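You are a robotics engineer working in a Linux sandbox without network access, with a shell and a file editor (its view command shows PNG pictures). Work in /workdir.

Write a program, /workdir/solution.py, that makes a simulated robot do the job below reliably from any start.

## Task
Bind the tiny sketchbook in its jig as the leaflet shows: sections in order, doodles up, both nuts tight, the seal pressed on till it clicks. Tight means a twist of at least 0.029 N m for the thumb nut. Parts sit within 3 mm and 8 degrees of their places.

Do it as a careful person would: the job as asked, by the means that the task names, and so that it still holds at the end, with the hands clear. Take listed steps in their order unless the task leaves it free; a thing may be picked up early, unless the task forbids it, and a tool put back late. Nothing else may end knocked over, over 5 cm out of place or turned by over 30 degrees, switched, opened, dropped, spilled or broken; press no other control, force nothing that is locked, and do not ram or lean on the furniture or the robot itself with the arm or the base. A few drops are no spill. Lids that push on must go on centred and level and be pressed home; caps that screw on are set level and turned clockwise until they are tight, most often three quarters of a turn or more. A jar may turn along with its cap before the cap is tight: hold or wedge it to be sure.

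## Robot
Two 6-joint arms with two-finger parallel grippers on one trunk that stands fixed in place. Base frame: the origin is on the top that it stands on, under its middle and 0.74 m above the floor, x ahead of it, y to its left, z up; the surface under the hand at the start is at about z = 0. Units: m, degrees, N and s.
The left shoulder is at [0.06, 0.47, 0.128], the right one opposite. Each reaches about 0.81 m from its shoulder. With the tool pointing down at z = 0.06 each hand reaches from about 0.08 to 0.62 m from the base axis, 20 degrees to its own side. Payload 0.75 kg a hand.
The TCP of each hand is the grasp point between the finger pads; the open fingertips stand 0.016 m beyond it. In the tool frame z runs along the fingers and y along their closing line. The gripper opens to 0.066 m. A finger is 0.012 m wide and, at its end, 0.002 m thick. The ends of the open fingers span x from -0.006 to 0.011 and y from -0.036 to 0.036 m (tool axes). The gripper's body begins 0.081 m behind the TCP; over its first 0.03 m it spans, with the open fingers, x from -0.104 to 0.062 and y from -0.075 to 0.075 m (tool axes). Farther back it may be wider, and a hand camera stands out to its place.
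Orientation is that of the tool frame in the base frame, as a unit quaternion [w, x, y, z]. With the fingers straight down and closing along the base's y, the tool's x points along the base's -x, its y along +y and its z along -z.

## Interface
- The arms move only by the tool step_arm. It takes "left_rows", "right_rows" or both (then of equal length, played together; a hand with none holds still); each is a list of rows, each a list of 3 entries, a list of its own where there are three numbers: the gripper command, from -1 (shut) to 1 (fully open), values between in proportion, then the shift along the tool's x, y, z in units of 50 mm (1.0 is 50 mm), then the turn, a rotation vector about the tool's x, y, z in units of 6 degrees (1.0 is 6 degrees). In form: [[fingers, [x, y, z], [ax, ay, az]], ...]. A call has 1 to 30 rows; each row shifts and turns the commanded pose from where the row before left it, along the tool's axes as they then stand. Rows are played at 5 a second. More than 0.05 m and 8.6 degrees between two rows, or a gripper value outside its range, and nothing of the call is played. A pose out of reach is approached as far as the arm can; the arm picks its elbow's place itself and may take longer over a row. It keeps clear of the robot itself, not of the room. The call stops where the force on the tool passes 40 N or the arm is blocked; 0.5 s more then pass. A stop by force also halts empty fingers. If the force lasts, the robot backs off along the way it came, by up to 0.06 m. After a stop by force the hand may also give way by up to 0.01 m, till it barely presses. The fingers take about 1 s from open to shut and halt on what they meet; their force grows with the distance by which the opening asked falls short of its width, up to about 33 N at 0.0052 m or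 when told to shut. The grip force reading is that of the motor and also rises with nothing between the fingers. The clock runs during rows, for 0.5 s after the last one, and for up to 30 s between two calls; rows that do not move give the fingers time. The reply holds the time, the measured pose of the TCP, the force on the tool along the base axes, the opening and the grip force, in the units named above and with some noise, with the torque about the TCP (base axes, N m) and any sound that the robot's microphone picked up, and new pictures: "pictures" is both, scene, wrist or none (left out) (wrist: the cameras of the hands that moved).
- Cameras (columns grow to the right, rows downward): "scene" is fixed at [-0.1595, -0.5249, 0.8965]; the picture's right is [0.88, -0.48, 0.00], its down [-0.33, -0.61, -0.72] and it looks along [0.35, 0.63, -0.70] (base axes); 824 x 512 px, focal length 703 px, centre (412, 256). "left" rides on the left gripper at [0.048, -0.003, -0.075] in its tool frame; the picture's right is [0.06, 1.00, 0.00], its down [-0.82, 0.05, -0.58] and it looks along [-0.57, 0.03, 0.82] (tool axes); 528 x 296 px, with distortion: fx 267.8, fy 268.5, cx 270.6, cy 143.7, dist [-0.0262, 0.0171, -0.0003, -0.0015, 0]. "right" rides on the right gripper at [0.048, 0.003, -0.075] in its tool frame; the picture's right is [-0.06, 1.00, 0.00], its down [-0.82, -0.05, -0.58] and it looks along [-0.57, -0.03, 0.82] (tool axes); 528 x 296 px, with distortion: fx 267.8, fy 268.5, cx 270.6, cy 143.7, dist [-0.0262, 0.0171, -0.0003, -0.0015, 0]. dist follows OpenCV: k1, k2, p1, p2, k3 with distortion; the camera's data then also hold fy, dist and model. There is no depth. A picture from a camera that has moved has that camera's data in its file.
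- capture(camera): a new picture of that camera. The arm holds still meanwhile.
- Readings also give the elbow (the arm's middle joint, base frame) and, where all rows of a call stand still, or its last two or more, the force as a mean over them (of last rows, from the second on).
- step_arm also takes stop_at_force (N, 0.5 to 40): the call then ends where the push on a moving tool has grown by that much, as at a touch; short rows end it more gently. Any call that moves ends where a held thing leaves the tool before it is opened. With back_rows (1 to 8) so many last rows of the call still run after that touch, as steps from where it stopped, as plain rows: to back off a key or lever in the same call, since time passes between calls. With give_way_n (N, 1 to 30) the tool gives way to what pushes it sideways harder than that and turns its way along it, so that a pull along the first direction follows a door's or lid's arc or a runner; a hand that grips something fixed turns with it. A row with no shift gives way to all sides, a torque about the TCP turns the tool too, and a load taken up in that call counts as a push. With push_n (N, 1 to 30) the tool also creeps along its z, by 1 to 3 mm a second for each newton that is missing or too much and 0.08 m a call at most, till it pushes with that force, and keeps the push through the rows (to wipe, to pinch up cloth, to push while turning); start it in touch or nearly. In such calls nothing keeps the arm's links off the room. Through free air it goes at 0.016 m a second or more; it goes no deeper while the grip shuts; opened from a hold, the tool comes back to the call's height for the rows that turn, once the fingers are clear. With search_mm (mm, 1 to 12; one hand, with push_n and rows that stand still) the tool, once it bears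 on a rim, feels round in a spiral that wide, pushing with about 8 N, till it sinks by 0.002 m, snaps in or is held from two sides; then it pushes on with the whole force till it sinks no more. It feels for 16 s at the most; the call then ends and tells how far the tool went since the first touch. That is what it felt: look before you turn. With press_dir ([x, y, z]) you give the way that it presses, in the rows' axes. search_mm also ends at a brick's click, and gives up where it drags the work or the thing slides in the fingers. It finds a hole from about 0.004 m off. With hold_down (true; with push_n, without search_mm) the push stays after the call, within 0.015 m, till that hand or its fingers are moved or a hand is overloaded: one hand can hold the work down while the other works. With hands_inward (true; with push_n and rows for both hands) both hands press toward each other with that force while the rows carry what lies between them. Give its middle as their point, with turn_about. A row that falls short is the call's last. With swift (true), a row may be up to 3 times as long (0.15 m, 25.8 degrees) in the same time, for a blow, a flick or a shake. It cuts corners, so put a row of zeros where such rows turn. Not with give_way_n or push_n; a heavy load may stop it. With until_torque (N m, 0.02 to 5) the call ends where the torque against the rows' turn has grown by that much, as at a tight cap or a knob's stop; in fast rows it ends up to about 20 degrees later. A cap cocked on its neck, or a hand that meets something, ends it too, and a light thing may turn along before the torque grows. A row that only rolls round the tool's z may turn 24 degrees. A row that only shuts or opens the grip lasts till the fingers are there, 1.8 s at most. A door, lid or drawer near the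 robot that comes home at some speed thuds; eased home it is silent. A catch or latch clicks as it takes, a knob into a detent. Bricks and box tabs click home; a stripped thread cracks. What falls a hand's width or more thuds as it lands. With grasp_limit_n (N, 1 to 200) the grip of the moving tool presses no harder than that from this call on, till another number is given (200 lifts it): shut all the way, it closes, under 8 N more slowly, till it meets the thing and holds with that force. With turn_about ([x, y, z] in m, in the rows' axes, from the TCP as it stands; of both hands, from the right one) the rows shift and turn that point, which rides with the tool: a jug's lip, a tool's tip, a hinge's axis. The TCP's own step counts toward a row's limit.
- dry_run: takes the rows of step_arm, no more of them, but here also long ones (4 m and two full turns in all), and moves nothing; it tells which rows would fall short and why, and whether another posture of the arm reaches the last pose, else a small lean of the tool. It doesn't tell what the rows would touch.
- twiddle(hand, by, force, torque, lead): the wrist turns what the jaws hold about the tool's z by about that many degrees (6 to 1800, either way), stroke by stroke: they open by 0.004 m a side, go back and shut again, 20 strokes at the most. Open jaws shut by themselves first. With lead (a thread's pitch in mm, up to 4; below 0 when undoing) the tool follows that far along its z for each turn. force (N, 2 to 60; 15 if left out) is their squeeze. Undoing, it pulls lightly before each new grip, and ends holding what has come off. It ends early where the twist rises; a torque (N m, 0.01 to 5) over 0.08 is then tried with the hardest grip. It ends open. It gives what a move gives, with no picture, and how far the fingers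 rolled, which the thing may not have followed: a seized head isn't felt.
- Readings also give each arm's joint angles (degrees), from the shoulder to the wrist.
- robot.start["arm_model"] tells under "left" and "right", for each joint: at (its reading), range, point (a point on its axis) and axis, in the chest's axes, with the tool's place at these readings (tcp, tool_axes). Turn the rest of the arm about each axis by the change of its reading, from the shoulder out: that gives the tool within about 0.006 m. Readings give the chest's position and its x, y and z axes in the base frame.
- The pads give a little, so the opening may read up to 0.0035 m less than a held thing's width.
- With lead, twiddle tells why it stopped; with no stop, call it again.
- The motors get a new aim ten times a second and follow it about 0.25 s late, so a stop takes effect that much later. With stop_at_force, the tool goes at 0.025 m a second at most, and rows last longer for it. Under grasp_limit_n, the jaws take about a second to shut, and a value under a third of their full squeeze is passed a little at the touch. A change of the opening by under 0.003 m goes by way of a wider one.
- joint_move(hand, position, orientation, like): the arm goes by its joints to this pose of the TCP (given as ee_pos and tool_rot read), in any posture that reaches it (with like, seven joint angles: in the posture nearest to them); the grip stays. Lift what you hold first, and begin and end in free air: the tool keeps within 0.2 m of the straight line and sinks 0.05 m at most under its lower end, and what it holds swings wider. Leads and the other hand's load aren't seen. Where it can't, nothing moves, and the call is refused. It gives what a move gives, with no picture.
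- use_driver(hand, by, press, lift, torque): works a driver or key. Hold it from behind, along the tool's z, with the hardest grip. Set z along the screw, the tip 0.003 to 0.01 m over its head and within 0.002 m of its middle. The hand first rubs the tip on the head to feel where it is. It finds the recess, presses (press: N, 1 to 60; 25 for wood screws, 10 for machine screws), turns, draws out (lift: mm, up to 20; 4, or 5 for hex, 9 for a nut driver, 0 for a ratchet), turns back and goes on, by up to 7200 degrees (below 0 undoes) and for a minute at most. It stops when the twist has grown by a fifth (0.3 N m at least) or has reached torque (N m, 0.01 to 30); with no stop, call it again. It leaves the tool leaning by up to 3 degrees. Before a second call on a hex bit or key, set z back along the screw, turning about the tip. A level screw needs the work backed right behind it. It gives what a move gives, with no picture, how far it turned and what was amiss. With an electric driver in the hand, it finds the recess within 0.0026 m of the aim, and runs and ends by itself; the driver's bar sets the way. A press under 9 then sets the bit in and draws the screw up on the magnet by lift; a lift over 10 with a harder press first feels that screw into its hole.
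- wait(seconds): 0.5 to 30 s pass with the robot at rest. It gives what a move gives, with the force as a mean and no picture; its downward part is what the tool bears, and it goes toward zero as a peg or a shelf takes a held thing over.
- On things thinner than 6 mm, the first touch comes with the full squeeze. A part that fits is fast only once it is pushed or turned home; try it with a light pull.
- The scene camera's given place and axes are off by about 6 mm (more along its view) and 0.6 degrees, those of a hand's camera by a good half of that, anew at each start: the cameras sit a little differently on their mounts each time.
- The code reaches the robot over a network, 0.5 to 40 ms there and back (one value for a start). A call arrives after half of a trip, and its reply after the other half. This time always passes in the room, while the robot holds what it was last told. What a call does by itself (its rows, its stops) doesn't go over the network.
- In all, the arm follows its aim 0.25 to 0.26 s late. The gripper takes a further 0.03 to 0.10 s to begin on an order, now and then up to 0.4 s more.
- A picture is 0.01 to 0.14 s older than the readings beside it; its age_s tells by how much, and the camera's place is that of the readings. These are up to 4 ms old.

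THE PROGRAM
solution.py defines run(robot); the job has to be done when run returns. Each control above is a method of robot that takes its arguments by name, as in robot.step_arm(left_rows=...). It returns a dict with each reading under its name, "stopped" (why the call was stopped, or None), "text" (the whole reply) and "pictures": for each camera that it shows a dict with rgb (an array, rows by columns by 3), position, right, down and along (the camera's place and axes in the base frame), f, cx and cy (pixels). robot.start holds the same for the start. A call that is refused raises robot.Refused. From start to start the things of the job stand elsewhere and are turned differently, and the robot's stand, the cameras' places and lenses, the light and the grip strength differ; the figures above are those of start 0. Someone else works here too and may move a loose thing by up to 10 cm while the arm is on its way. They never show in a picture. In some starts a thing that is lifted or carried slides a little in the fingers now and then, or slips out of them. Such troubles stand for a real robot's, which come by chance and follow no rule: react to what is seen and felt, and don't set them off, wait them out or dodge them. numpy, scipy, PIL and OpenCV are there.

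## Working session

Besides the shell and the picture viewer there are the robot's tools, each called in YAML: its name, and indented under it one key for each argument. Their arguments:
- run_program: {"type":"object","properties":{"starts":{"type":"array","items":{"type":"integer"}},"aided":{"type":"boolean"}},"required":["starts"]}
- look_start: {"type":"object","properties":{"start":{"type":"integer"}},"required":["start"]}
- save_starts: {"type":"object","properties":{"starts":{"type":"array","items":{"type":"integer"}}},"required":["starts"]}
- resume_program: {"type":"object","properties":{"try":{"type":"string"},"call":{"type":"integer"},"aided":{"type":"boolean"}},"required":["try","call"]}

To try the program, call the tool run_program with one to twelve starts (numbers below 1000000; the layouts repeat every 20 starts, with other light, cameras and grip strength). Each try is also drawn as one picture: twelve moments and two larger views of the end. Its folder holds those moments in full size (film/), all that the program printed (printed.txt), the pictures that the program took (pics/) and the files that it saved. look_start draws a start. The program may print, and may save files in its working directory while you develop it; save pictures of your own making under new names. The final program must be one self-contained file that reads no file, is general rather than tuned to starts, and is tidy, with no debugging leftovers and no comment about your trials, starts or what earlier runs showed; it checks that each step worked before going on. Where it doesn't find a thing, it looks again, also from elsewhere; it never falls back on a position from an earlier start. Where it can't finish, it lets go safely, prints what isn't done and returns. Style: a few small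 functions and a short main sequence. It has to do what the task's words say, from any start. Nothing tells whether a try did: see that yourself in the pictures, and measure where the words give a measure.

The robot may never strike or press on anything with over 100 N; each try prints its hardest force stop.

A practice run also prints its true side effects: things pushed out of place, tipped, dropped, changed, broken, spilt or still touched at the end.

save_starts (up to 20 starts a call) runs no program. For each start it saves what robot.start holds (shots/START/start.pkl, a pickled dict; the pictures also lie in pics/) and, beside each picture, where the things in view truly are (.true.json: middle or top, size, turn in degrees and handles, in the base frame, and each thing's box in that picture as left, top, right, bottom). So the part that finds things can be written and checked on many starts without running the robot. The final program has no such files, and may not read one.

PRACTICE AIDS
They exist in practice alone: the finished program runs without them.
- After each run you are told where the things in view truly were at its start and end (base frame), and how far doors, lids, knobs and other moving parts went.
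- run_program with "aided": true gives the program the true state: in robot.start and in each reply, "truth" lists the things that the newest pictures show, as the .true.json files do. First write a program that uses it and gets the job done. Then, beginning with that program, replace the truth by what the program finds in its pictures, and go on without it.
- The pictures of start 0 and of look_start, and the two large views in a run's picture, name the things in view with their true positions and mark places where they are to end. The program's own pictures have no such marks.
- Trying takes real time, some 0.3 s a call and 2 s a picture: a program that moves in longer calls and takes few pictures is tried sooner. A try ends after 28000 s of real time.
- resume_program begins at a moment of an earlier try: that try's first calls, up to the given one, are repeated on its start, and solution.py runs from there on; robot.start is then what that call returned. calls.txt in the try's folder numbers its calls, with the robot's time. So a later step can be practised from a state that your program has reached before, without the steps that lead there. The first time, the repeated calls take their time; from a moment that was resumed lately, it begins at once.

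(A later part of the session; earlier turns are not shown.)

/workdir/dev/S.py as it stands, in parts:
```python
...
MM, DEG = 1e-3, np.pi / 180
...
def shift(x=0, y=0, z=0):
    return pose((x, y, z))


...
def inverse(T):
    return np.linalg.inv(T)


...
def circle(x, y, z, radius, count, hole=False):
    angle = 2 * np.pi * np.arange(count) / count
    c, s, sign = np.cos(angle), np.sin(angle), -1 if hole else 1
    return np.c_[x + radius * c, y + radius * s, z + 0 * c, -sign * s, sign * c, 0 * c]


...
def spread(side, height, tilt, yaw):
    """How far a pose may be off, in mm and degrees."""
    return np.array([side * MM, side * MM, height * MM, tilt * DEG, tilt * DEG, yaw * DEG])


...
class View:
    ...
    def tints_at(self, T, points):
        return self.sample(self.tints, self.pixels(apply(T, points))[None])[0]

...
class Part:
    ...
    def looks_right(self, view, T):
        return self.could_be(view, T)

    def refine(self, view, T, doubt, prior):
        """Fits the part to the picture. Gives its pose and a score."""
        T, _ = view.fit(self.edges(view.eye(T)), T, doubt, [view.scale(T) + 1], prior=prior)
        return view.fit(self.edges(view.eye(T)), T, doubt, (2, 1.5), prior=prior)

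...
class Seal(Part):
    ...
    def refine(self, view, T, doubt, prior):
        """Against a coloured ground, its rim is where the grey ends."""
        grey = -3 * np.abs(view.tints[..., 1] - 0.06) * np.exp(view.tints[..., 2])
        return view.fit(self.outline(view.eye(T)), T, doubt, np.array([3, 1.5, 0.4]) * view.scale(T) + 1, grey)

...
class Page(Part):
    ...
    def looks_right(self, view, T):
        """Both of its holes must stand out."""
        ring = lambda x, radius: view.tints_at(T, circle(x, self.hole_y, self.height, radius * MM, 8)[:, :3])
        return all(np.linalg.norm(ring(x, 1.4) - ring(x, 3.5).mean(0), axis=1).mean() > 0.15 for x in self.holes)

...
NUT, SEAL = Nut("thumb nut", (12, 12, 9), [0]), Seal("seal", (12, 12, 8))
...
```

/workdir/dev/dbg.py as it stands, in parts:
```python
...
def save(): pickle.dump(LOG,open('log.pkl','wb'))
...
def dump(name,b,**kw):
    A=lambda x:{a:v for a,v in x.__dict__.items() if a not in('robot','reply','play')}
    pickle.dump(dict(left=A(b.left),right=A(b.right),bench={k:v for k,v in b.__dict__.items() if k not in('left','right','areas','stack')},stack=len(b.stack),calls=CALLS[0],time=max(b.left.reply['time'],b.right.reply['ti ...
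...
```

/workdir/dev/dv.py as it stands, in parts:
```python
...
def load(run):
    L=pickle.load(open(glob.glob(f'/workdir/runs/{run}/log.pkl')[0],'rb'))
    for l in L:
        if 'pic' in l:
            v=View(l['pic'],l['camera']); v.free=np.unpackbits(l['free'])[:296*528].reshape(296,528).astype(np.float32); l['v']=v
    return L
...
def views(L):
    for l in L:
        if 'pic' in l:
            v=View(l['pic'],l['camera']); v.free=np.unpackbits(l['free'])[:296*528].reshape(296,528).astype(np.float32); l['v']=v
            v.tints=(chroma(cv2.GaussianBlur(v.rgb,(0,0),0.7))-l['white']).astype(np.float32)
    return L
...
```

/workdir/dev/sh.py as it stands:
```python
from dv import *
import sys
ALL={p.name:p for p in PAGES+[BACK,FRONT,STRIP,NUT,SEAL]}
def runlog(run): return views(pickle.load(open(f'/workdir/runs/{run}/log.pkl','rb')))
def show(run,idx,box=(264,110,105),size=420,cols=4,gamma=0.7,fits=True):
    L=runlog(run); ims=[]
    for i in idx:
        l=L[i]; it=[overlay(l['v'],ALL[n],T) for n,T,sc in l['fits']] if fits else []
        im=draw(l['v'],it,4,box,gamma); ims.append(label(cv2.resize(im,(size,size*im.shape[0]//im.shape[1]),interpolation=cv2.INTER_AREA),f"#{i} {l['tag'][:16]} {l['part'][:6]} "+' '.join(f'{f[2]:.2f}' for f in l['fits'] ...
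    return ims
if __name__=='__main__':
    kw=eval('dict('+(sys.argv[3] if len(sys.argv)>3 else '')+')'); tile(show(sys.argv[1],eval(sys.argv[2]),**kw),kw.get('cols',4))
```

```bash
cd /workdir/runs; sed -n '575,760p' 030_start112/log.txt | cut -c1-170 | grep -v "move " | head -110
```

```text
  c490 fingers 21 -> 20.7 grip 0.1 z 0.3
#85 look left sight/locate/fetch spine strip t=974
  fit spine strip [139.2  50.8  -0.9] [-0.1  0.   0.1] score 0.92
  fit spine strip [155.6  66.5  -1.6] [ 0.1 -0.1 88.8] score 0.25
  fit spine strip [146.7  65.1   0.2] [ -0.1   0.  120.7] score 0.32
  fit spine strip [162.5  36.6  -0.8] [  0.   -0.  117.5] score 0.21
  fit spine strip [171.2  50.7  -1.2] [-0.   0.   0.1] score 0.36
  fit spine strip [162.3  66.2   2.1] [ 0.   0.  61.3] score 0.22
  fit spine strip [147.4  36.   -3.4] [ 0.1 -0.1 59.5] score 0.23
  fit spine strip [169.   58.8  -1. ] [ 0. -0. 30.] score 0.18
  spot spine strip [139.2  50.8  -0.9] [-0.1  0.   0.1] score 0.92
  c495 fingers 60 -> 61.7 grip 0.2 z 33.4
  c498 fingers 0 -> 45.8 grip 9.2 z 0.4
  held [ 0.   4.1 -1.3] [0. 0. 0.]
#86 look left measure/enter/thread spine strip t=986
  fit spine strip [313.6 116.4  72.3] [-3.2 -0.3 -0.9] score 0.83
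  in hand [ 0.2  3.5 -2. ] [-3.1 -0.1 -0.1]
  c508 settle err [-0.1  0.3 -0.1] [ 0.  -0.1  0.1]
  DIP spine strip [-1.1  1.3 -6.7] [0.8 0.5 0.2] held [ 0.2  3.5 -2. ] [-3.1 -0.1 -0.1]
#87 look left measure/thread/install spine strip t=996
  fit spine strip [311.  119.6  56. ] [ 3.8  0.7 -0.6] score 0.75
  in hand [ 0.3  4.  -1.4] [-0.2  0.2 -0.3]
  c513 fingers 58 -> 57.8 grip 0.2 z 52.5
#88 look left inspect/thread/install spine strip t=1006
  fit spine strip [311.9 118.   51. ] [-5.3  0.5 -0.8] score 0.76
  fit spine strip [312.  118.4  51.2] [ 0.   0.  -0.6] score 0.63
  stud [-0.7 -7.8 19.2] [ 0. -0.  0.]
  book [311.8 101.4  36. ] [ 0.   0.  -0.6]
STATE spine 1005.9
#89 look right sight/locate/fetch thumb nut t=1013
  fit thumb nut [ 401.  -106.2   14.1] [ 0. -0.  0.] score 0.74
  spot thumb nut [ 401.  -106.2   14.1] [ 0. -0.  0.] score 0.74
#90 look right sight/locate/fetch thumb nut t=1016
  fit thumb nut [ 401.1 -103.7    7.9] [-0. -0. -0.] score 0.85
  fit thumb nut [ 402.3 -101.1   11.1] [-0.  0.  0.] score 0.47
  spot thumb nut [ 401.1 -103.7    7.9] [-0. -0. -0.] score 0.85
  sighted [ 401.4 -105.4   11.9] [0. 0. 0.]
  c525 fingers 26 -> 26.0 grip 0.1 z 48.4
  c526 settle err [-0.4 -0.3 -0.4] [-0.2 -0.  -0.3]
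  c527 fingers 0 -> 11.4 grip 9.4 z 13.5
  held [-0.   4.3 -1.6] [0. 0. 0.]
  c534 fingers 23 -> 23.4 grip 0.1 z 3.0
#91 look left sight/locate/fetch thumb nut t=1051
  fit thumb nut [142.6  47.9  -2.7] [ 0. -0.  0.] score 0.78
  spot thumb nut [142.6  47.9  -2.7] [ 0. -0.  0.] score 0.78
#92 look left sight/locate/fetch thumb nut t=1055
  fit thumb nut [143.   47.7  -4.1] [ 0. -0.  0.] score 0.87
  spot thumb nut [143.   47.7  -4.1] [ 0. -0.  0.] score 0.87
  sighted [142.9  49.4   0. ] [0. 0. 0.]
  c543 fingers 26 -> 25.6 grip 0.1 z 37.2
  c548 settle err [-0.1 -0.6 -0.2] [-0.  -0.  -0.4]
  c549 fingers 0 -> 11.4 grip 8.8 z 2.2
  held [ 0.   0.6 -1.9] [0. 0. 0.]
#93 look left measure/enter/dip thumb nut t=1073
  fit thumb nut [329.4 118.5  73.4] [ 0.1  0.  -0.6] score 0.62
  in hand [ 0.1  1.2 -1.9] [0. 0. 0.]
  c554 settle err [ 0.  -0.3 -0.1] [ 0.1 -0.   0.1]
  DIP thumb nut [-0.2 -0.4 -2.3] [0.3 0.2 0.1] held [ 0.1  1.2 -1.9] [0. 0. 0.]
  r 0 Mz 0.03 lag 0.43 w 11.4 [328.  116.5  61.5] [  -0.     0.4 -126.1] 
  c558 fingers 20 -> 20.3 grip 0.0 z 61.6
  c566 settle err [0.2 0.2 0.7] [-1.  -0.1 -0.1]
  c567 fingers 0 -> 10.6 grip 22.7 z 58.0
  took [-0.2 -0.1  3.8] [  -0.4    1.4 -156.2] seat [328.  118.2  54.2] [ 0.   0.  -0.6]
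  r 220 Mz -0.03 lag 0.46 w 10.4 [328.3 117.8  57.8] [ 0.9 -0.4 93.6] 
  r 110 Mz 0.03 lag 0.57 w 10.4 [327.6 117.4  57.7] [  0.8   0.7 -16.3] 
  r -0 Mz -0.03 lag 0.41 w 10.4 [327.5 117.7  57.6] [  -0.2    1.4 -126.4] 
  c572 fingers 20 -> 20.3 grip 0.0 z 57.5
  c576 settle err [ 0.5 -0.1 -0. ] [-1.1 -0.3  0. ]
  c577 fingers 0 -> 10.8 grip 23.5 z 57.4
  took [-0.6  0.2  3.2] [  -0.6    1.6 -156.8] seat [327.8 117.6  54.2] [0. 0. 0.]
  r 220 Mz -0.07 lag 0.25 w 10.8 [328.3 117.7  57.2] [ 1.2 -0.3 93.5] 
  r 110 Mz 0.02 lag 0.36 w 10.6 [327.7 117.9  56.9] [  0.9   0.8 -16.5] 
  r -0 Mz 0.0 lag 0.16 w 10.4 [327.6 117.7  56.7] [  -0.2    1.6 -126.7] 
  c582 fingers 20 -> 20.3 grip 0.0 z 56.8
  c586 settle err [-0.  -0.3 -0.5] [-1.3 -0.4  0.3]
  c587 fingers 0 -> 10.8 grip 23.4 z 56.9
  took [0.2 0.2 2.7] [  -0.8    1.7 -156.8] seat [327.8 117.8  54.2] [0. 0. 0.]
  r 220 Mz 0.03 lag 0.41 w 10.8 [328.3 117.5  56.7] [ 1.3 -0.2 93.6] 
  r 110 Mz -0.04 lag 0.58 w 10.8 [327.7 117.3  56.5] [  0.9   0.9 -16.3] 
  r -0 Mz 0.0 lag 0.38 w 10.8 [328.  117.5  56.2] [  -0.4    1.6 -126.4] 
  c592 fingers 20 -> 19.9 grip 0.0 z 56.2
  c596 settle err [-0.   0.  -0.3] [-1.2 -0.2 -0. ]
  c597 fingers 0 -> 10.8 grip 23.1 z 57.1
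  took [ 0.1 -0.   2.9] [  -0.6    1.6 -156.8] seat [328.  117.4  54.2] [0. 0. 0.]
  r 220 Mz 0.04 lag 0.38 w 10.8 [328.2 117.2  57. ] [ 1.3 -0.2 93.6] 
  r 110 Mz 0.05 lag 0.58 w 10.8 [328.  117.3  56.6] [  0.9   0.9 -16.2] 
  r -0 Mz 0.01 lag 0.31 w 10.6 [328.3 117.1  56.5] [  -0.2    1.6 -126.6] 
  c602 fingers 20 -> 19.8 grip 0.0 z 56.4
  c605 settle err [-0.1  0.  -0.6] [-1.6 -0.3  0.2]
  c606 fingers 0 -> 10.4 grip 22.9 z 56.8
  took [ 0.1 -0.   2.6] [  -0.8    1.9 -156.7] seat [328.2 117.2  54.2] [0. 0. 0.]
  r 220 Mz 0.01 lag 0.15 w 10.3 [328.4 117.3  56.6] [ 1.6 -0.4 93.4] 
  r 110 Mz -0.02 lag 0.48 w 10.3 [328.6 117.5  56.6] [  1.    1.1 -16.1] 
  r 0 Mz 0.1 lag 0.64 w 10.3 [328.6 116.9  56.2] [  -0.2    1.8 -126.1] 
  c611 fingers 20 -> 20.3 grip 0.0 z 56.3
  c616 settle err [-0.1 -0.2 -0.2] [ 0.1 -0.1  0.3]
  c617 fingers 0 -> 0.0 grip 17.5 z 57.2
  took [0.3 0.  3. ] [   0.1   -0.1 -156.5] seat [328.5 117.2  54.2] [0. 0. 0.]
  c619 fingers 20 -> 19.9 grip 0.1 z 57.2
  c621 settle err [-0.2 -0.2 -0.1] [-0.  0. -0.]
  c622 fingers 0 -> 0.0 grip 18.1 z 57.3
  took [0.  1.1 3.1] [   0.     0.2 -156.6] seat [328.5 117.2  54.2] [0. 0. 0.]
  c624 fingers 20 -> 19.9 grip 0.1 z 57.4
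  c628 settle err [ 0.3  0.1 -0.1] [-0.3 -0.  -0. ]
  c629 fingers 0 -> 0.0 grip 18.3 z 57.3
  took [ 0.1 -0.5  3.1] [   0.     0.2 -156.5] seat [328.5 117.2  54.2] [0. 0. 0.]
  c631 fingers 20 -> 19.9 grip 0.0 z 57.3
  c633 settle err [ 0.2  0.2 -0. ] [-0.3  0.1  0. ]
  c634 fingers 0 -> 0.0 grip 18.6 z 57.6
  took [-0.5  0.3  3.4] [  -0.2    0.7 -156.6] seat [328.5 117.2  54.2] [0. 0. 0.]
```

```bash
cd /workdir/runs; grep -n "c60[5-9]\|c61[0-9]\|^  r 0 Mz 0.1 " 030_start112/log.txt | cut -c1-190; sed -n '600,620p' 030_start112/calls.txt | cut -c1-200; ls 030_start112/film; cd ../dev; python sh.py 030_start104 "[102]" "size=800,cols=1"
```

```text
694:  c605 settle err [-0.1  0.  -0.6] [-1.6 -0.3  0.2]
695:  c606 fingers 0 -> 10.4 grip 22.9 z 56.8
699:  r 0 Mz 0.1 lag 0.64 w 10.3 [328.6 116.9  56.2] [  -0.2    1.8 -126.1] 
700:  c611 fingers 20 -> 20.3 grip 0.0 z 56.3
701:  c612 move l to [328.5 117.2  57.4] [  -0.    -0.  -126.1] err [ 0.3 -1.4 -2.4] [-0.4  0.1 -0.2] F [ 0.  -0.2 -2.7] w 20.3
702:  c616 settle err [-0.1 -0.2 -0.2] [ 0.1 -0.1  0.3]
703:  c617 fingers 0 -> 0.0 grip 17.5 z 57.2
705:  c619 fingers 20 -> 19.9 grip 0.1 z 57.2
600 1100.2 s step_arm
601 1101.0 s step_arm
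602 1101.9 s step_arm
603 1102.6 s joint_move
604 1106.3 s step_arm
605 1107.3 s step_arm
606 1108.2 s step_arm
607 1109.1 s step_arm
608 1111.2 s step_arm
609 1113.3 s step_arm
610 1115.5 s step_arm
611 1116.2 s step_arm
612 1117.5 s step_arm
613 1118.3 s joint_move
614 1122.0 s step_arm
615 1123.1 s step_arm
616 1124.0 s step_arm
617 1125.0 s step_arm
618 1127.1 s step_arm
619 1129.2 s step_arm
620 1131.4 s step_arm
00_0s.png
01_35s.png
02_74s.png
03_125s.png
04_191s.png
05_283s.png
06_438s.png
07_618s.png
08_809s.png
09_944s.png
10_1106s.png
11_1249s.png
```

View /workdir/tmp/a.png

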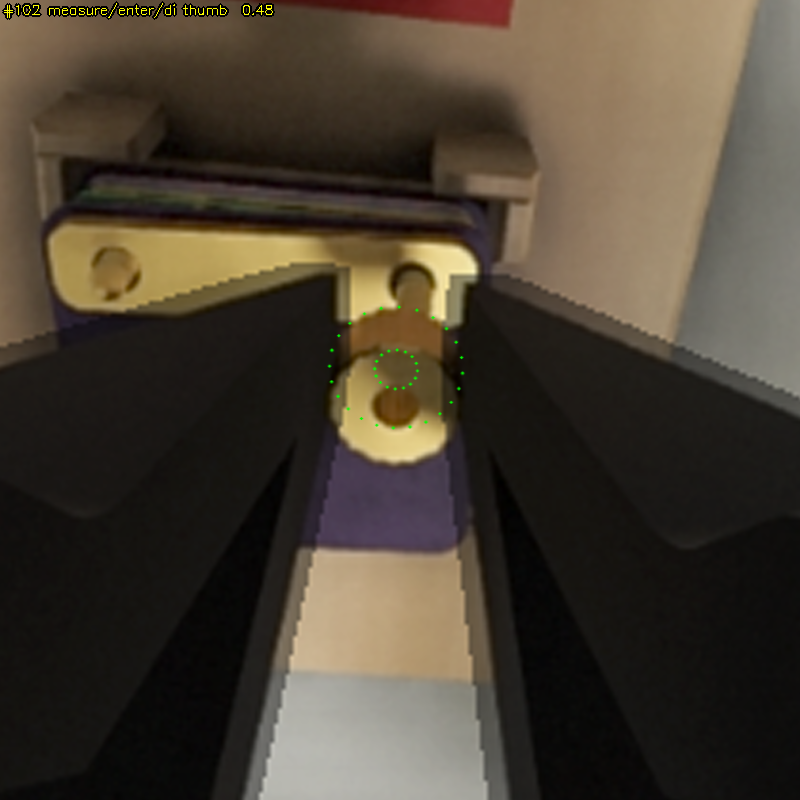

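```bash
cd /workdir/dev; cat dv.py; cat > nut1.py <<'EOF'
from dv import *
import glob,sys
from sh import runlog
L=runlog('030_start104'); l=L[102]; v=l['v']
T0=l['hand']@shift(0,0.4*MM,-2*MM)
for y in (-3,-2,-1,0,1,2,3):
    T,s=NUT.refine(v,T0@shift(y=y*MM),spread(3,0.1,0.1,0.01)*[0.1,1,1,1,1,1],T0@shift(y=y*MM))
    print(y,(inverse(l['hand'])@T)[:3,3]/MM,s,NUT.looks_right(v,T))
EOF
python nut1.py
```

```text
from S import *
import pickle
np.set_printoptions(precision=3,suppress=True,linewidth=170)
class Fake:
    def __init__(s,st): s.start=st
def draw(v,items,sc=2,box=None,gamma=1):
    rgb=255*(v.rgb/255)**gamma*(0.6+0.4*v.free[...,None])
    im=cv2.resize(rgb.astype(np.uint8),None,fx=sc,fy=sc,interpolation=cv2.INTER_CUBIC)
    for uv,col in items:
        for u in uv:
            if np.all(np.abs(u)<2000): cv2.circle(im,tuple(np.round(((u+0.5)*sc-0.5)*8).astype(int)),8,col,-1,cv2.LINE_AA,3)
    if box is not None:
        x,y,r=box; x=int(np.clip(x,r,528-r)); y=int(np.clip(y,r,296-r)); im=im[int((y-r)*sc):int((y+r)*sc),int((x-r)*sc):int((x+r)*sc)]
    return np.ascontiguousarray(im)
def label(im,t):
    cv2.putText(im,t,(3,14),cv2.FONT_HERSHEY_SIMPLEX,0.45,(0,0,0),3); cv2.putText(im,t,(3,14),cv2.FONT_HERSHEY_SIMPLEX,0.45,(255,255,0),1); return im
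def tile(ims,cols,name='/workdir/tmp/a.png'):
    h=max(i.shape[0] for i in ims); w=max(i.shape[1] for i in ims); W=np.zeros((h*((len(ims)+cols-1)//cols),w*cols,3),np.uint8)
    for k,i in enumerate(ims): W[(k//cols)*h:(k//cols)*h+i.shape[0],(k%cols)*w:(k%cols)*w+i.shape[1]]=i
    cv2.imwrite(name,W[...,::-1])
def fmt(T):
    x=vector(T); return f'{np.round(x[:3]*1e3,1)} {np.round(x[3:]/DEG,1)}'
import glob
def load(run):
    L=pickle.load(open(glob.glob(f'/workdir/runs/{run}/log.pkl')[0],'rb'))
    for l in L:
        if 'pic' in l:
            v=View(l['pic'],l['camera']); v.free=np.unpackbits(l['free'])[:296*528].reshape(296,528).astype(np.float32); l['v']=v
    return L
RUNS=['009_start12']+[f'010_start{s}' for s in(19,21,24,25,28,34,37)]
def recal(run,verbose=False):
    L=load(run); A={h:Arm(Fake(L[0]['start']),h) for h in('left','right')}; S=[]; jig=None; sc=[]
    for l in L:
        if l['tag'] in('jig','first'):
            a=A[l['side']]; l['v'].camera=a.forward(l['angles'])[0]@a.mount; T=sight_jig(l['v'],jig)
            if T is not None:
                S.append((a,l['angles'],inverse(l['v'].camera)@T)); jig=levelled(T) if jig is None else jig
                sc.append(round(l['v'].fit(JIG_EDGES,T,spread(1,1,1,1),(1.5,))[1],2))
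            else: sc.append(None)
    m={h:a.mount for h,a in A.items()}
    jig=calibrate(list(A.values()),S,jig)
    if verbose: print(run,np.array(sc),'\n  ',fmt(jig),[(np.round(a.offsets/DEG,1),fmt(a.mount@inverse(m[h]))) for h,a in A.items()])
    for l in L:
        if 'v' in l: a=A[l['side']]; l['hand']=a.forward(l['angles']+a.offsets)[0]; l['v'].camera=l['hand']@a.mount
    return L,A,jig

def views(L):
    for l in L:
        if 'pic' in l:
            v=View(l['pic'],l['camera']); v.free=np.unpackbits(l['free'])[:296*528].reshape(296,528).astype(np.float32); l['v']=v
            v.tints=(chroma(cv2.GaussianBlur(v.rgb,(0,0),0.7))-l['white']).astype(np.float32)
    return L
def data(run):
    L,jig=pickle.load(open(f'/workdir/tmp/{run}.pkl','rb')); return views(L),jig
def overlay(v,part,T,col=(0,255,0)): return (v.pixels(apply(T,part.edges(apply(inverse(T),v.camera[:3,3]))[:,:3])),col)
def levelled(T): return upright(T[:3,3],yaw_of(T))
-3 [ 0.063 -3.934 -2.   ] 0.20549778226851867 True
-2 [ 0.12  -0.144 -2.003] 0.4128235939754035 True
-1 [ 0.108  0.005 -2.001] 0.3115106731225271 True
0 [ 0.069  0.031 -1.999] 0.3016903140528623 True
1 [ 0.14   0.178 -1.994] 0.4143713128132301 True
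2 [ 0.035  3.628 -2.002] 0.4363215599339182 True
3 [ 0.069  3.679 -2.002] 0.5670400255226263 True
```

```bash
cd /workdir/runs/030_start112; python - <<'EOF'
from PIL import Image
ims=[Image.open('film/'+f) for f in ('10_1106s.png','11_1249s.png')]
print(ims[0].size)
W,H=ims[0].size
o=Image.new('RGB',(W*2,H))
for i,im in enumerate(ims): o.paste(im,(i*W,0))
o.save('/workdir/tmp/b.png')
EOF
```

```text
(640, 400)
```

View /workdir/tmp/b.png

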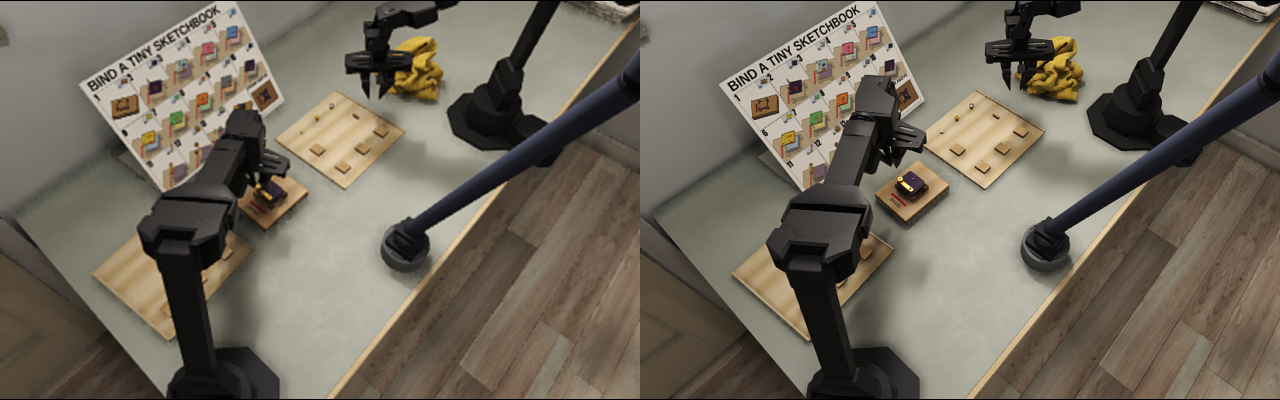

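```bash
cd /workdir/dev; cat > nut2.py <<'EOF'
from dv import *
import glob,sys,os,re
out=[]
for d in sorted(glob.glob('/workdir/runs/02[3-9]_*')+glob.glob('/workdir/runs/030_*')):
    if not os.path.exists(d+'/log.pkl'): continue
    L=pickle.load(open(d+'/log.pkl','rb'))
    for i,l in enumerate(L):
        if l.get('part')=='thumb nut' and l['tag'].startswith('measure') and l['fits']:
            l['run']=os.path.basename(d); l['i']=i; out.append(l)
pickle.dump(out,open('/workdir/tmp/nuts.pkl','wb')); print(len(out))
EOF
python nut2.py; cat > nut3.py <<'EOF'
from dv import *
L=views(pickle.load(open('/workdir/tmp/nuts.pkl','rb')))
def contrast(v,T):
    ring=v.tints_at(T,circle(0,0,NUT.height,3.4*MM,12)[:,:3])[:,2]; hole=v.tints_at(T,circle(0,0,NUT.height,0.9*MM,6)[:,:3])[:,2]
    return np.median(ring)-np.median(hole), ring.min()-np.median(hole)
for l in L:
    v=l['v']; T=l['fits'][0][1]; h=inverse(l['hand'])@T
    T0=l['hand']@shift(0,0,h[2,3]); R=[]
    for y in (-2,0,2,4):
        S=T0@shift(y=y*MM); T,s=NUT.refine(v,S,spread(3,0.1,0.1,0.01)*[0.1,1,1,1,1,1],S)
        R.append(f"{(inverse(l['hand'])@T)[1,3]/MM:5.1f} s{s:.2f} c{contrast(v,T)[0]:5.2f}")
    print(l['run'][:3],l['run'][9:].ljust(3),f"{h[1,3]/MM:4.1f}",' | '.join(R))
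EOF
python nut3.py
```

```text
79
023 1    1.6  -1.1 s0.36 c 1.43 |   0.0 s0.45 c 1.43 |   1.4 s0.29 c 0.49 |   3.7 s0.40 c 0.02
023 1   -0.8  -0.8 s0.53 c 1.20 |  -0.7 s0.48 c 1.17 |   3.2 s0.39 c-0.14 |   3.8 s0.35 c-0.13
023 2    0.6  -3.4 s0.33 c-1.11 |   0.6 s0.63 c 1.65 |   0.6 s0.70 c 1.64 |   4.6 s0.41 c-0.10
023 2    0.7  -3.3 s0.30 c-0.99 |   0.6 s0.65 c 1.13 |   0.6 s0.60 c 1.10 |   4.5 s0.40 c-0.06
023 4    0.3  -3.5 s0.21 c-1.17 |   0.3 s0.57 c 1.55 |   0.4 s0.60 c 1.52 |   4.4 s0.28 c 0.00
023 4   -0.5  -0.5 s0.75 c 1.64 |  -0.5 s0.70 c 1.64 |   3.1 s0.37 c-0.02 |   3.7 s0.33 c-0.06
023 5    0.8  -2.9 s0.40 c-1.07 |   0.8 s0.48 c 1.54 |   0.8 s0.47 c 1.55 |   4.6 s0.54 c-0.04
023 5   -0.5  -0.5 s0.72 c 1.34 |  -0.5 s0.59 c 1.30 |   3.3 s0.55 c 0.00 |   3.3 s0.45 c-0.01
023 8    1.0  -3.0 s0.26 c-1.12 |   0.8 s0.58 c 1.43 |   1.0 s0.60 c 1.30 |   4.5 s0.33 c-0.09
023 8    0.8  -3.1 s0.15 c-1.24 |   0.8 s0.62 c 1.04 |   0.8 s0.73 c 1.04 |   4.4 s0.30 c-0.03
024 43  -0.2  -0.2 s0.75 c 1.82 |  -0.2 s0.63 c 1.84 |   3.3 s0.33 c-0.05 |   3.5 s0.24 c-0.04
024 46   0.3  -3.6 s0.34 c-1.16 |   0.3 s0.65 c 1.61 |   0.3 s0.68 c 1.61 |   4.4 s0.42 c-0.11
024 46  -0.6  -0.8 s0.64 c 1.84 |  -0.6 s0.64 c 1.81 |   3.4 s0.27 c-0.05 |   3.9 s0.31 c-0.17
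024 47   0.6  -2.4 s0.18 c-0.76 |   0.6 s0.63 c 1.04 |   0.6 s0.55 c 1.06 |   4.2 s0.40 c-0.02
024 47   0.3  -2.1 s0.32 c-0.42 |   0.3 s0.65 c 0.91 |   1.6 s0.33 c 0.28 |   4.0 s0.52 c 0.17
024 49   1.5  -2.4 s0.32 c-1.20 |   1.4 s0.52 c 1.29 |   1.5 s0.53 c 1.26 |   5.1 s0.27 c 0.15
024 51   0.3  -2.9 s0.13 c-0.82 |   0.3 s0.68 c 1.84 |   0.3 s0.70 c 1.85 |   4.3 s0.38 c-0.02
024 51   0.9  -3.1 s0.16 c-0.97 |   0.9 s0.64 c 2.34 |   0.9 s0.67 c 2.34 |   4.8 s0.32 c 0.02
024 51   0.3  -3.4 s0.22 c-0.98 |   0.4 s0.73 c 1.20 |   0.4 s0.65 c 1.17 |   4.4 s0.38 c-0.12
024 53   0.6  -3.3 s0.37 c-1.18 |   0.7 s0.67 c 1.32 |   0.7 s0.72 c 1.31 |   4.3 s0.31 c 0.18
024 53   0.4  -3.5 s0.18 c-0.94 |   0.3 s0.52 c 1.07 |   0.4 s0.55 c 1.05 |   4.2 s0.37 c-0.04
024 54  -0.2  -0.2 s0.59 c 1.81 |  -0.2 s0.68 c 1.81 |   1.7 s0.21 c 0.61 |   3.6 s0.27 c-0.08
024 54   0.1  -0.0 s0.45 c 1.87 |   0.1 s0.72 c 1.88 |   0.1 s0.77 c 1.89 |   4.4 s0.39 c-0.14
024 55   0.6  -3.1 s0.37 c-1.18 |   0.6 s0.67 c 1.36 |   0.7 s0.58 c 1.28 |   4.7 s0.29 c 0.11
024 58   0.4  -3.5 s0.35 c-1.19 |   0.4 s0.50 c 1.67 |   0.4 s0.50 c 1.66 |   4.2 s0.45 c 0.20
024 59  -0.8  -0.8 s0.59 c 1.56 |  -0.8 s0.57 c 1.55 |   2.9 s0.37 c-0.03 |   3.4 s0.42 c 0.03
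024 59   0.4  -2.3 s0.31 c-0.51 |   0.3 s0.56 c 0.76 |   0.4 s0.56 c 0.76 |   4.1 s0.32 c-0.12
025 60   1.4  -2.5 s0.23 c-1.10 |   1.4 s0.70 c 1.15 |   1.4 s0.58 c 1.16 |   4.9 s0.34 c-0.07
025 60   1.9  -1.7 s0.25 c-0.94 |   1.8 s0.42 c 0.50 |   1.9 s0.49 c 0.55 |   3.9 s0.33 c 0.06
025 61   1.6  -2.4 s0.21 c-1.27 |   1.6 s0.73 c 1.40 |   1.6 s0.77 c 1.39 |   5.0 s0.25 c 0.03
025 61   0.4  -2.3 s0.13 c-0.61 |   0.4 s0.56 c 1.20 |   0.4 s0.57 c 1.27 |   4.2 s0.30 c 0.00
025 62   0.5  -3.4 s0.28 c-1.12 |   0.5 s0.70 c 1.78 |   0.4 s0.63 c 1.79 |   4.3 s0.38 c 0.10
025 62   0.9  -2.9 s0.35 c-1.17 |   0.9 s0.65 c 1.09 |   0.9 s0.56 c 1.06 |   4.6 s0.41 c 0.05
025 63  -0.4  -0.4 s0.59 c 1.77 |  -0.4 s0.73 c 1.78 |   3.3 s0.29 c-0.00 |   3.4 s0.46 c 0.02
025 63   1.0  -2.8 s0.32 c-1.16 |   1.0 s0.54 c 1.00 |   1.0 s0.47 c 0.99 |   4.7 s0.36 c 0.06
025 64  -0.1  -0.2 s0.70 c 1.53 |  -0.1 s0.58 c 1.50 |   2.5 s0.35 c 0.03 |   3.9 s0.37 c 0.08
025 64  -0.2  -0.4 s0.62 c 1.20 |  -0.2 s0.55 c 1.12 |   2.1 s0.38 c-0.00 |   3.7 s0.44 c 0.25
025 65  -0.6  -0.6 s0.53 c 1.73 |  -0.6 s0.57 c 1.75 |   3.3 s0.57 c-0.03 |   3.3 s0.53 c-0.03
025 65   1.0  -2.8 s0.55 c-0.94 |   0.9 s0.70 c 0.41 |   1.0 s0.58 c 0.36 |   4.7 s0.48 c-0.04
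025 67  -0.1  -0.2 s0.55 c 1.85 |  -0.1 s0.63 c 1.82 |   1.9 s0.27 c 0.34 |   3.5 s0.36 c 0.05
025 67  -2.6  -2.6 s0.59 c 1.63 |   0.8 s0.23 c-0.05 |   1.8 s0.27 c-0.16 |   4.5 s0.32 c 0.00
025 68   1.5  -2.4 s0.35 c-1.13 |   1.5 s0.47 c 1.20 |   1.5 s0.57 c 1.19 |   5.1 s0.40 c-0.05
025 68   0.7  -3.1 s0.47 c-1.09 |   0.8 s0.63 c 1.16 |   0.8 s0.62 c 1.12 |   4.5 s0.47 c-0.04
025 69  -2.7  -2.7 s0.62 c 1.76 |   1.2 s0.42 c-0.37 |   1.4 s0.50 c-0.27 |   4.2 s0.32 c-0.12
025 69   0.2  -2.2 s0.27 c-0.26 |   0.2 s0.60 c 1.05 |   2.0 s0.39 c 0.18 |   4.0 s0.56 c 0.03
025 72   1.1  -3.0 s0.33 c-1.20 |   1.2 s0.46 c 1.38 |   1.1 s0.43 c 1.39 |   4.7 s0.47 c 0.08
025 72   0.9  -3.1 s0.33 c-1.19 |   0.9 s0.51 c 1.24 |   0.8 s0.40 c 1.25 |   4.5 s0.38 c 0.06
025 77   0.4  -3.4 s0.33 c-1.19 |   0.5 s0.44 c 1.25 |   0.5 s0.42 c 1.27 |   4.3 s0.50 c 0.02
025 77  -1.5  -1.5 s0.47 c 1.29 |  -1.5 s0.47 c 1.29 |   2.6 s0.41 c 0.06 |   3.4 s0.14 c 0.07
028 66   0.2  -0.1 s0.38 c 1.74 |   0.1 s0.51 c 1.61 |   0.2 s0.55 c 1.59 |   4.2 s0.49 c 0.00
028 66  -0.2  -0.3 s0.54 c 1.38 |  -0.2 s0.60 c 1.35 |   2.5 s0.47 c-0.05 |   3.9 s0.36 c-0.16
029 71   0.5  -3.5 s0.32 c-1.26 |   0.5 s0.47 c 1.33 |   0.5 s0.60 c 1.31 |   4.1 s0.34 c-0.07
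029 71   0.7  -3.1 s0.42 c-1.16 |   0.6 s0.58 c 0.91 |   0.6 s0.58 c 0.91 |   4.5 s0.42 c-0.03
029 73  -0.0  -1.8 s0.28 c 0.04 |   0.0 s0.70 c 0.81 |   1.6 s0.48 c-0.02 |   3.8 s0.39 c 0.02
029 73   0.4  -2.3 s0.35 c-0.57 |   0.4 s0.56 c 0.73 |   0.4 s0.54 c 0.73 |   4.0 s0.41 c 0.06
029 74   0.1  -0.1 s0.28 c 1.75 |   0.1 s0.52 c 1.81 |   0.2 s0.64 c 1.79 |   4.1 s0.40 c 0.03
029 74   0.2   0.1 s0.42 c 1.27 |   0.2 s0.47 c 1.25 |   0.2 s0.71 c 1.23 |   4.0 s0.38 c-0.07
029 75   0.3  -2.2 s0.14 c-0.37 |   0.3 s0.51 c 1.57 |   0.3 s0.69 c 1.58 |   4.1 s0.46 c 0.03
029 75   0.5  -3.2 s0.23 c-0.93 |   0.6 s0.61 c 1.21 |   0.6 s0.56 c 1.14 |   4.4 s0.44 c 0.04
029 76   1.1  -2.8 s0.40 c-1.15 |   1.0 s0.60 c 1.18 |   1.1 s0.61 c 1.11 |   4.9 s0.52 c-0.06
029 76   0.5  -2.2 s0.25 c-0.54 |   0.5 s0.44 c 0.91 |   0.5 s0.52 c 0.92 |   4.3 s0.44 c 0.08
029 78   1.1  -2.8 s0.27 c-1.22 |   1.1 s0.68 c 1.46 |   1.1 s0.52 c 1.47 |   4.7 s0.49 c 0.02
029 78   0.5  -3.2 s0.45 c-0.96 |   0.5 s0.65 c 1.22 |   0.5 s0.71 c 1.19 |   4.4 s0.41 c-0.04
029 79   0.0  -0.2 s0.56 c 1.68 |   0.0 s0.68 c 1.62 |   3.2 s0.14 c-0.04 |   3.7 s0.36 c 0.00
029 79  -0.4  -0.5 s0.49 c 1.35 |  -0.4 s0.74 c 1.33 |   3.3 s0.32 c-0.03 |   3.3 s0.30 c-0.02
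029 80  -0.8  -0.8 s0.80 c 1.75 |  -0.8 s0.68 c 1.74 |   3.0 s0.45 c-0.02 |   3.9 s0.24 c-0.06
029 80   1.2  -2.8 s0.44 c-1.09 |   1.1 s0.57 c 0.86 |   1.2 s0.57 c 0.88 |   4.7 s0.39 c-0.01
029 81   1.1  -2.8 s0.28 c-1.26 |   1.1 s0.61 c 1.53 |   1.2 s0.65 c 1.49 |   5.0 s0.44 c 0.02
029 81   1.7  -2.2 s0.38 c-1.10 |   1.7 s0.63 c 0.75 |   1.7 s0.66 c 0.76 |   5.4 s0.49 c-0.04
029 82  -0.3  -0.3 s0.64 c 1.48 |  -0.3 s0.62 c 1.48 |   3.4 s0.45 c 0.00 |   4.0 s0.24 c 0.02
029 82   0.2  -2.6 s0.23 c-0.68 |   0.1 s0.50 c 0.45 |   0.3 s0.56 c 0.38 |   3.9 s0.52 c 0.02
029 83   0.3  -2.3 s0.27 c-0.53 |   0.3 s0.71 c 1.61 |   0.5 s0.46 c 1.55 |   4.1 s0.40 c 0.14
029 83   0.3  -2.6 s0.27 c-0.72 |   0.3 s0.69 c 1.32 |   1.1 s0.20 c 0.70 |   4.0 s0.45 c 0.01
030 102 -1.2  -1.2 s0.59 c 1.49 |  -1.2 s0.59 c 1.49 |   2.9 s0.43 c-0.15 |   4.2 s0.44 c-0.04
030 102  0.1  -2.3 s0.13 c-0.30 |   0.1 s0.67 c 1.25 |   0.2 s0.67 c 1.25 |   4.1 s0.47 c 0.01
030 104  3.6  -2.5 s0.21 c-0.32 |  -0.0 s0.38 c 1.25 |   0.3 s0.38 c 1.20 |   3.7 s0.39 c 0.04
030 104 -0.3  -0.4 s0.45 c 1.49 |  -0.2 s0.51 c 1.44 |   1.5 s0.30 c 0.15 |   3.5 s0.42 c 0.02
030 112  1.2  -2.8 s0.30 c-1.02 |   1.2 s0.62 c 1.73 |   1.2 s0.60 c 1.74 |   4.9 s0.36 c 0.07
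030 118  0.9  -3.0 s0.40 c-1.14 |   0.9 s0.61 c 1.26 |   0.9 s0.53 c 1.26 |   4.6 s0.39 c 0.03
```

```bash
cd /workdir/dev; cat > nut4.py <<'EOF'
from dv import *
import glob,os
def contrast(v,T):
    ring=v.tints_at(T,circle(0,0,NUT.height,3.4*MM,12)[:,:3])[:,2]; hole=v.tints_at(T,circle(0,0,NUT.height,0.9*MM,6)[:,:3])[:,2]
    return np.median(ring)-np.median(hole)
R={'sight':[],'scan':[]}
for d in sorted(glob.glob('/workdir/runs/029_*')+glob.glob('/workdir/runs/025_*')):
    L=pickle.load(open(d+'/log.pkl','rb'))
    L=views([l for l in L if any(f[0]=='thumb nut' for f in l['fits']) and not l['tag'].startswith('measure')])
    for l in L:
        for n,T,s in l['fits'][-1:] if 'scan' not in l['tag'] else l['fits']:
            if n=='thumb nut' and s>0.5: R['scan' if 'scan' in l['tag'] else 'sight'].append((round(contrast(l['v'],T),2),round(s,2),d[-11:],tuple(np.round(T[:3,3]*1e3).astype(int).tolist())))
for k,r in R.items():
    r.sort(); print(k,len(r),np.percentile([x[0] for x in r],[5,25,50,90])); print(*r[:12],sep='\n')
EOF
python nut4.py
```

```text
sight 190 [1.404 1.65  1.895 2.401]
(np.float32(1.08), np.float64(0.84), '029_start82', (437, -25, 17))
(np.float32(1.08), np.float64(0.89), '029_start79', (429, -17, 16))
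(np.float32(1.12), np.float64(0.65), '029_start82', (437, -24, 14))
(np.float32(1.18), np.float64(0.92), '029_start79', (430, -14, 15))
(np.float32(1.23), np.float64(0.74), '029_start82', (437, -24, 13))
(np.float32(1.28), np.float64(0.78), '025_start77', (430, -99, 17))
(np.float32(1.28), np.float64(0.9), '029_start74', (439, -25, 17))
(np.float32(1.39), np.float64(0.75), '025_start67', (144, 53, 2))
(np.float32(1.4), np.float64(0.72), '025_start65', (411, -14, 15))
(np.float32(1.4), np.float64(0.9), '025_start62', (206, 51, 4))
(np.float32(1.41), np.float64(0.82), '025_start62', (437, -22, 12))
(np.float32(1.42), np.float64(0.73), '029_start74', (438, -22, 11))
scan 68 [0.11  0.328 0.71  1.049]
(np.float32(0.06), np.float64(0.65), '025_start72', (294, 135, 49))
(np.float32(0.06), np.float64(0.65), '025_start72', (294, 135, 49))
(np.float32(0.1), np.float64(0.52), '025_start63', (293, 181, 51))
(np.float32(0.1), np.float64(0.52), '025_start63', (293, 181, 51))
(np.float32(0.13), np.float64(0.54), '025_start63', (309, 200, 15))
(np.float32(0.13), np.float64(0.54), '025_start63', (309, 200, 15))
(np.float32(0.14), np.float64(0.5), '025_start72', (328, 134, 20))
(np.float32(0.14), np.float64(0.5), '025_start72', (328, 134, 20))
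(np.float32(0.16), np.float64(0.66), '025_start63', (323, 197, 21))
(np.float32(0.16), np.float64(0.66), '025_start63', (323, 197, 21))
(np.float32(0.22), np.float64(0.55), '025_start61', (304, 202, 23))
(np.float32(0.22), np.float64(0.55), '025_start61', (304, 202, 23))
```

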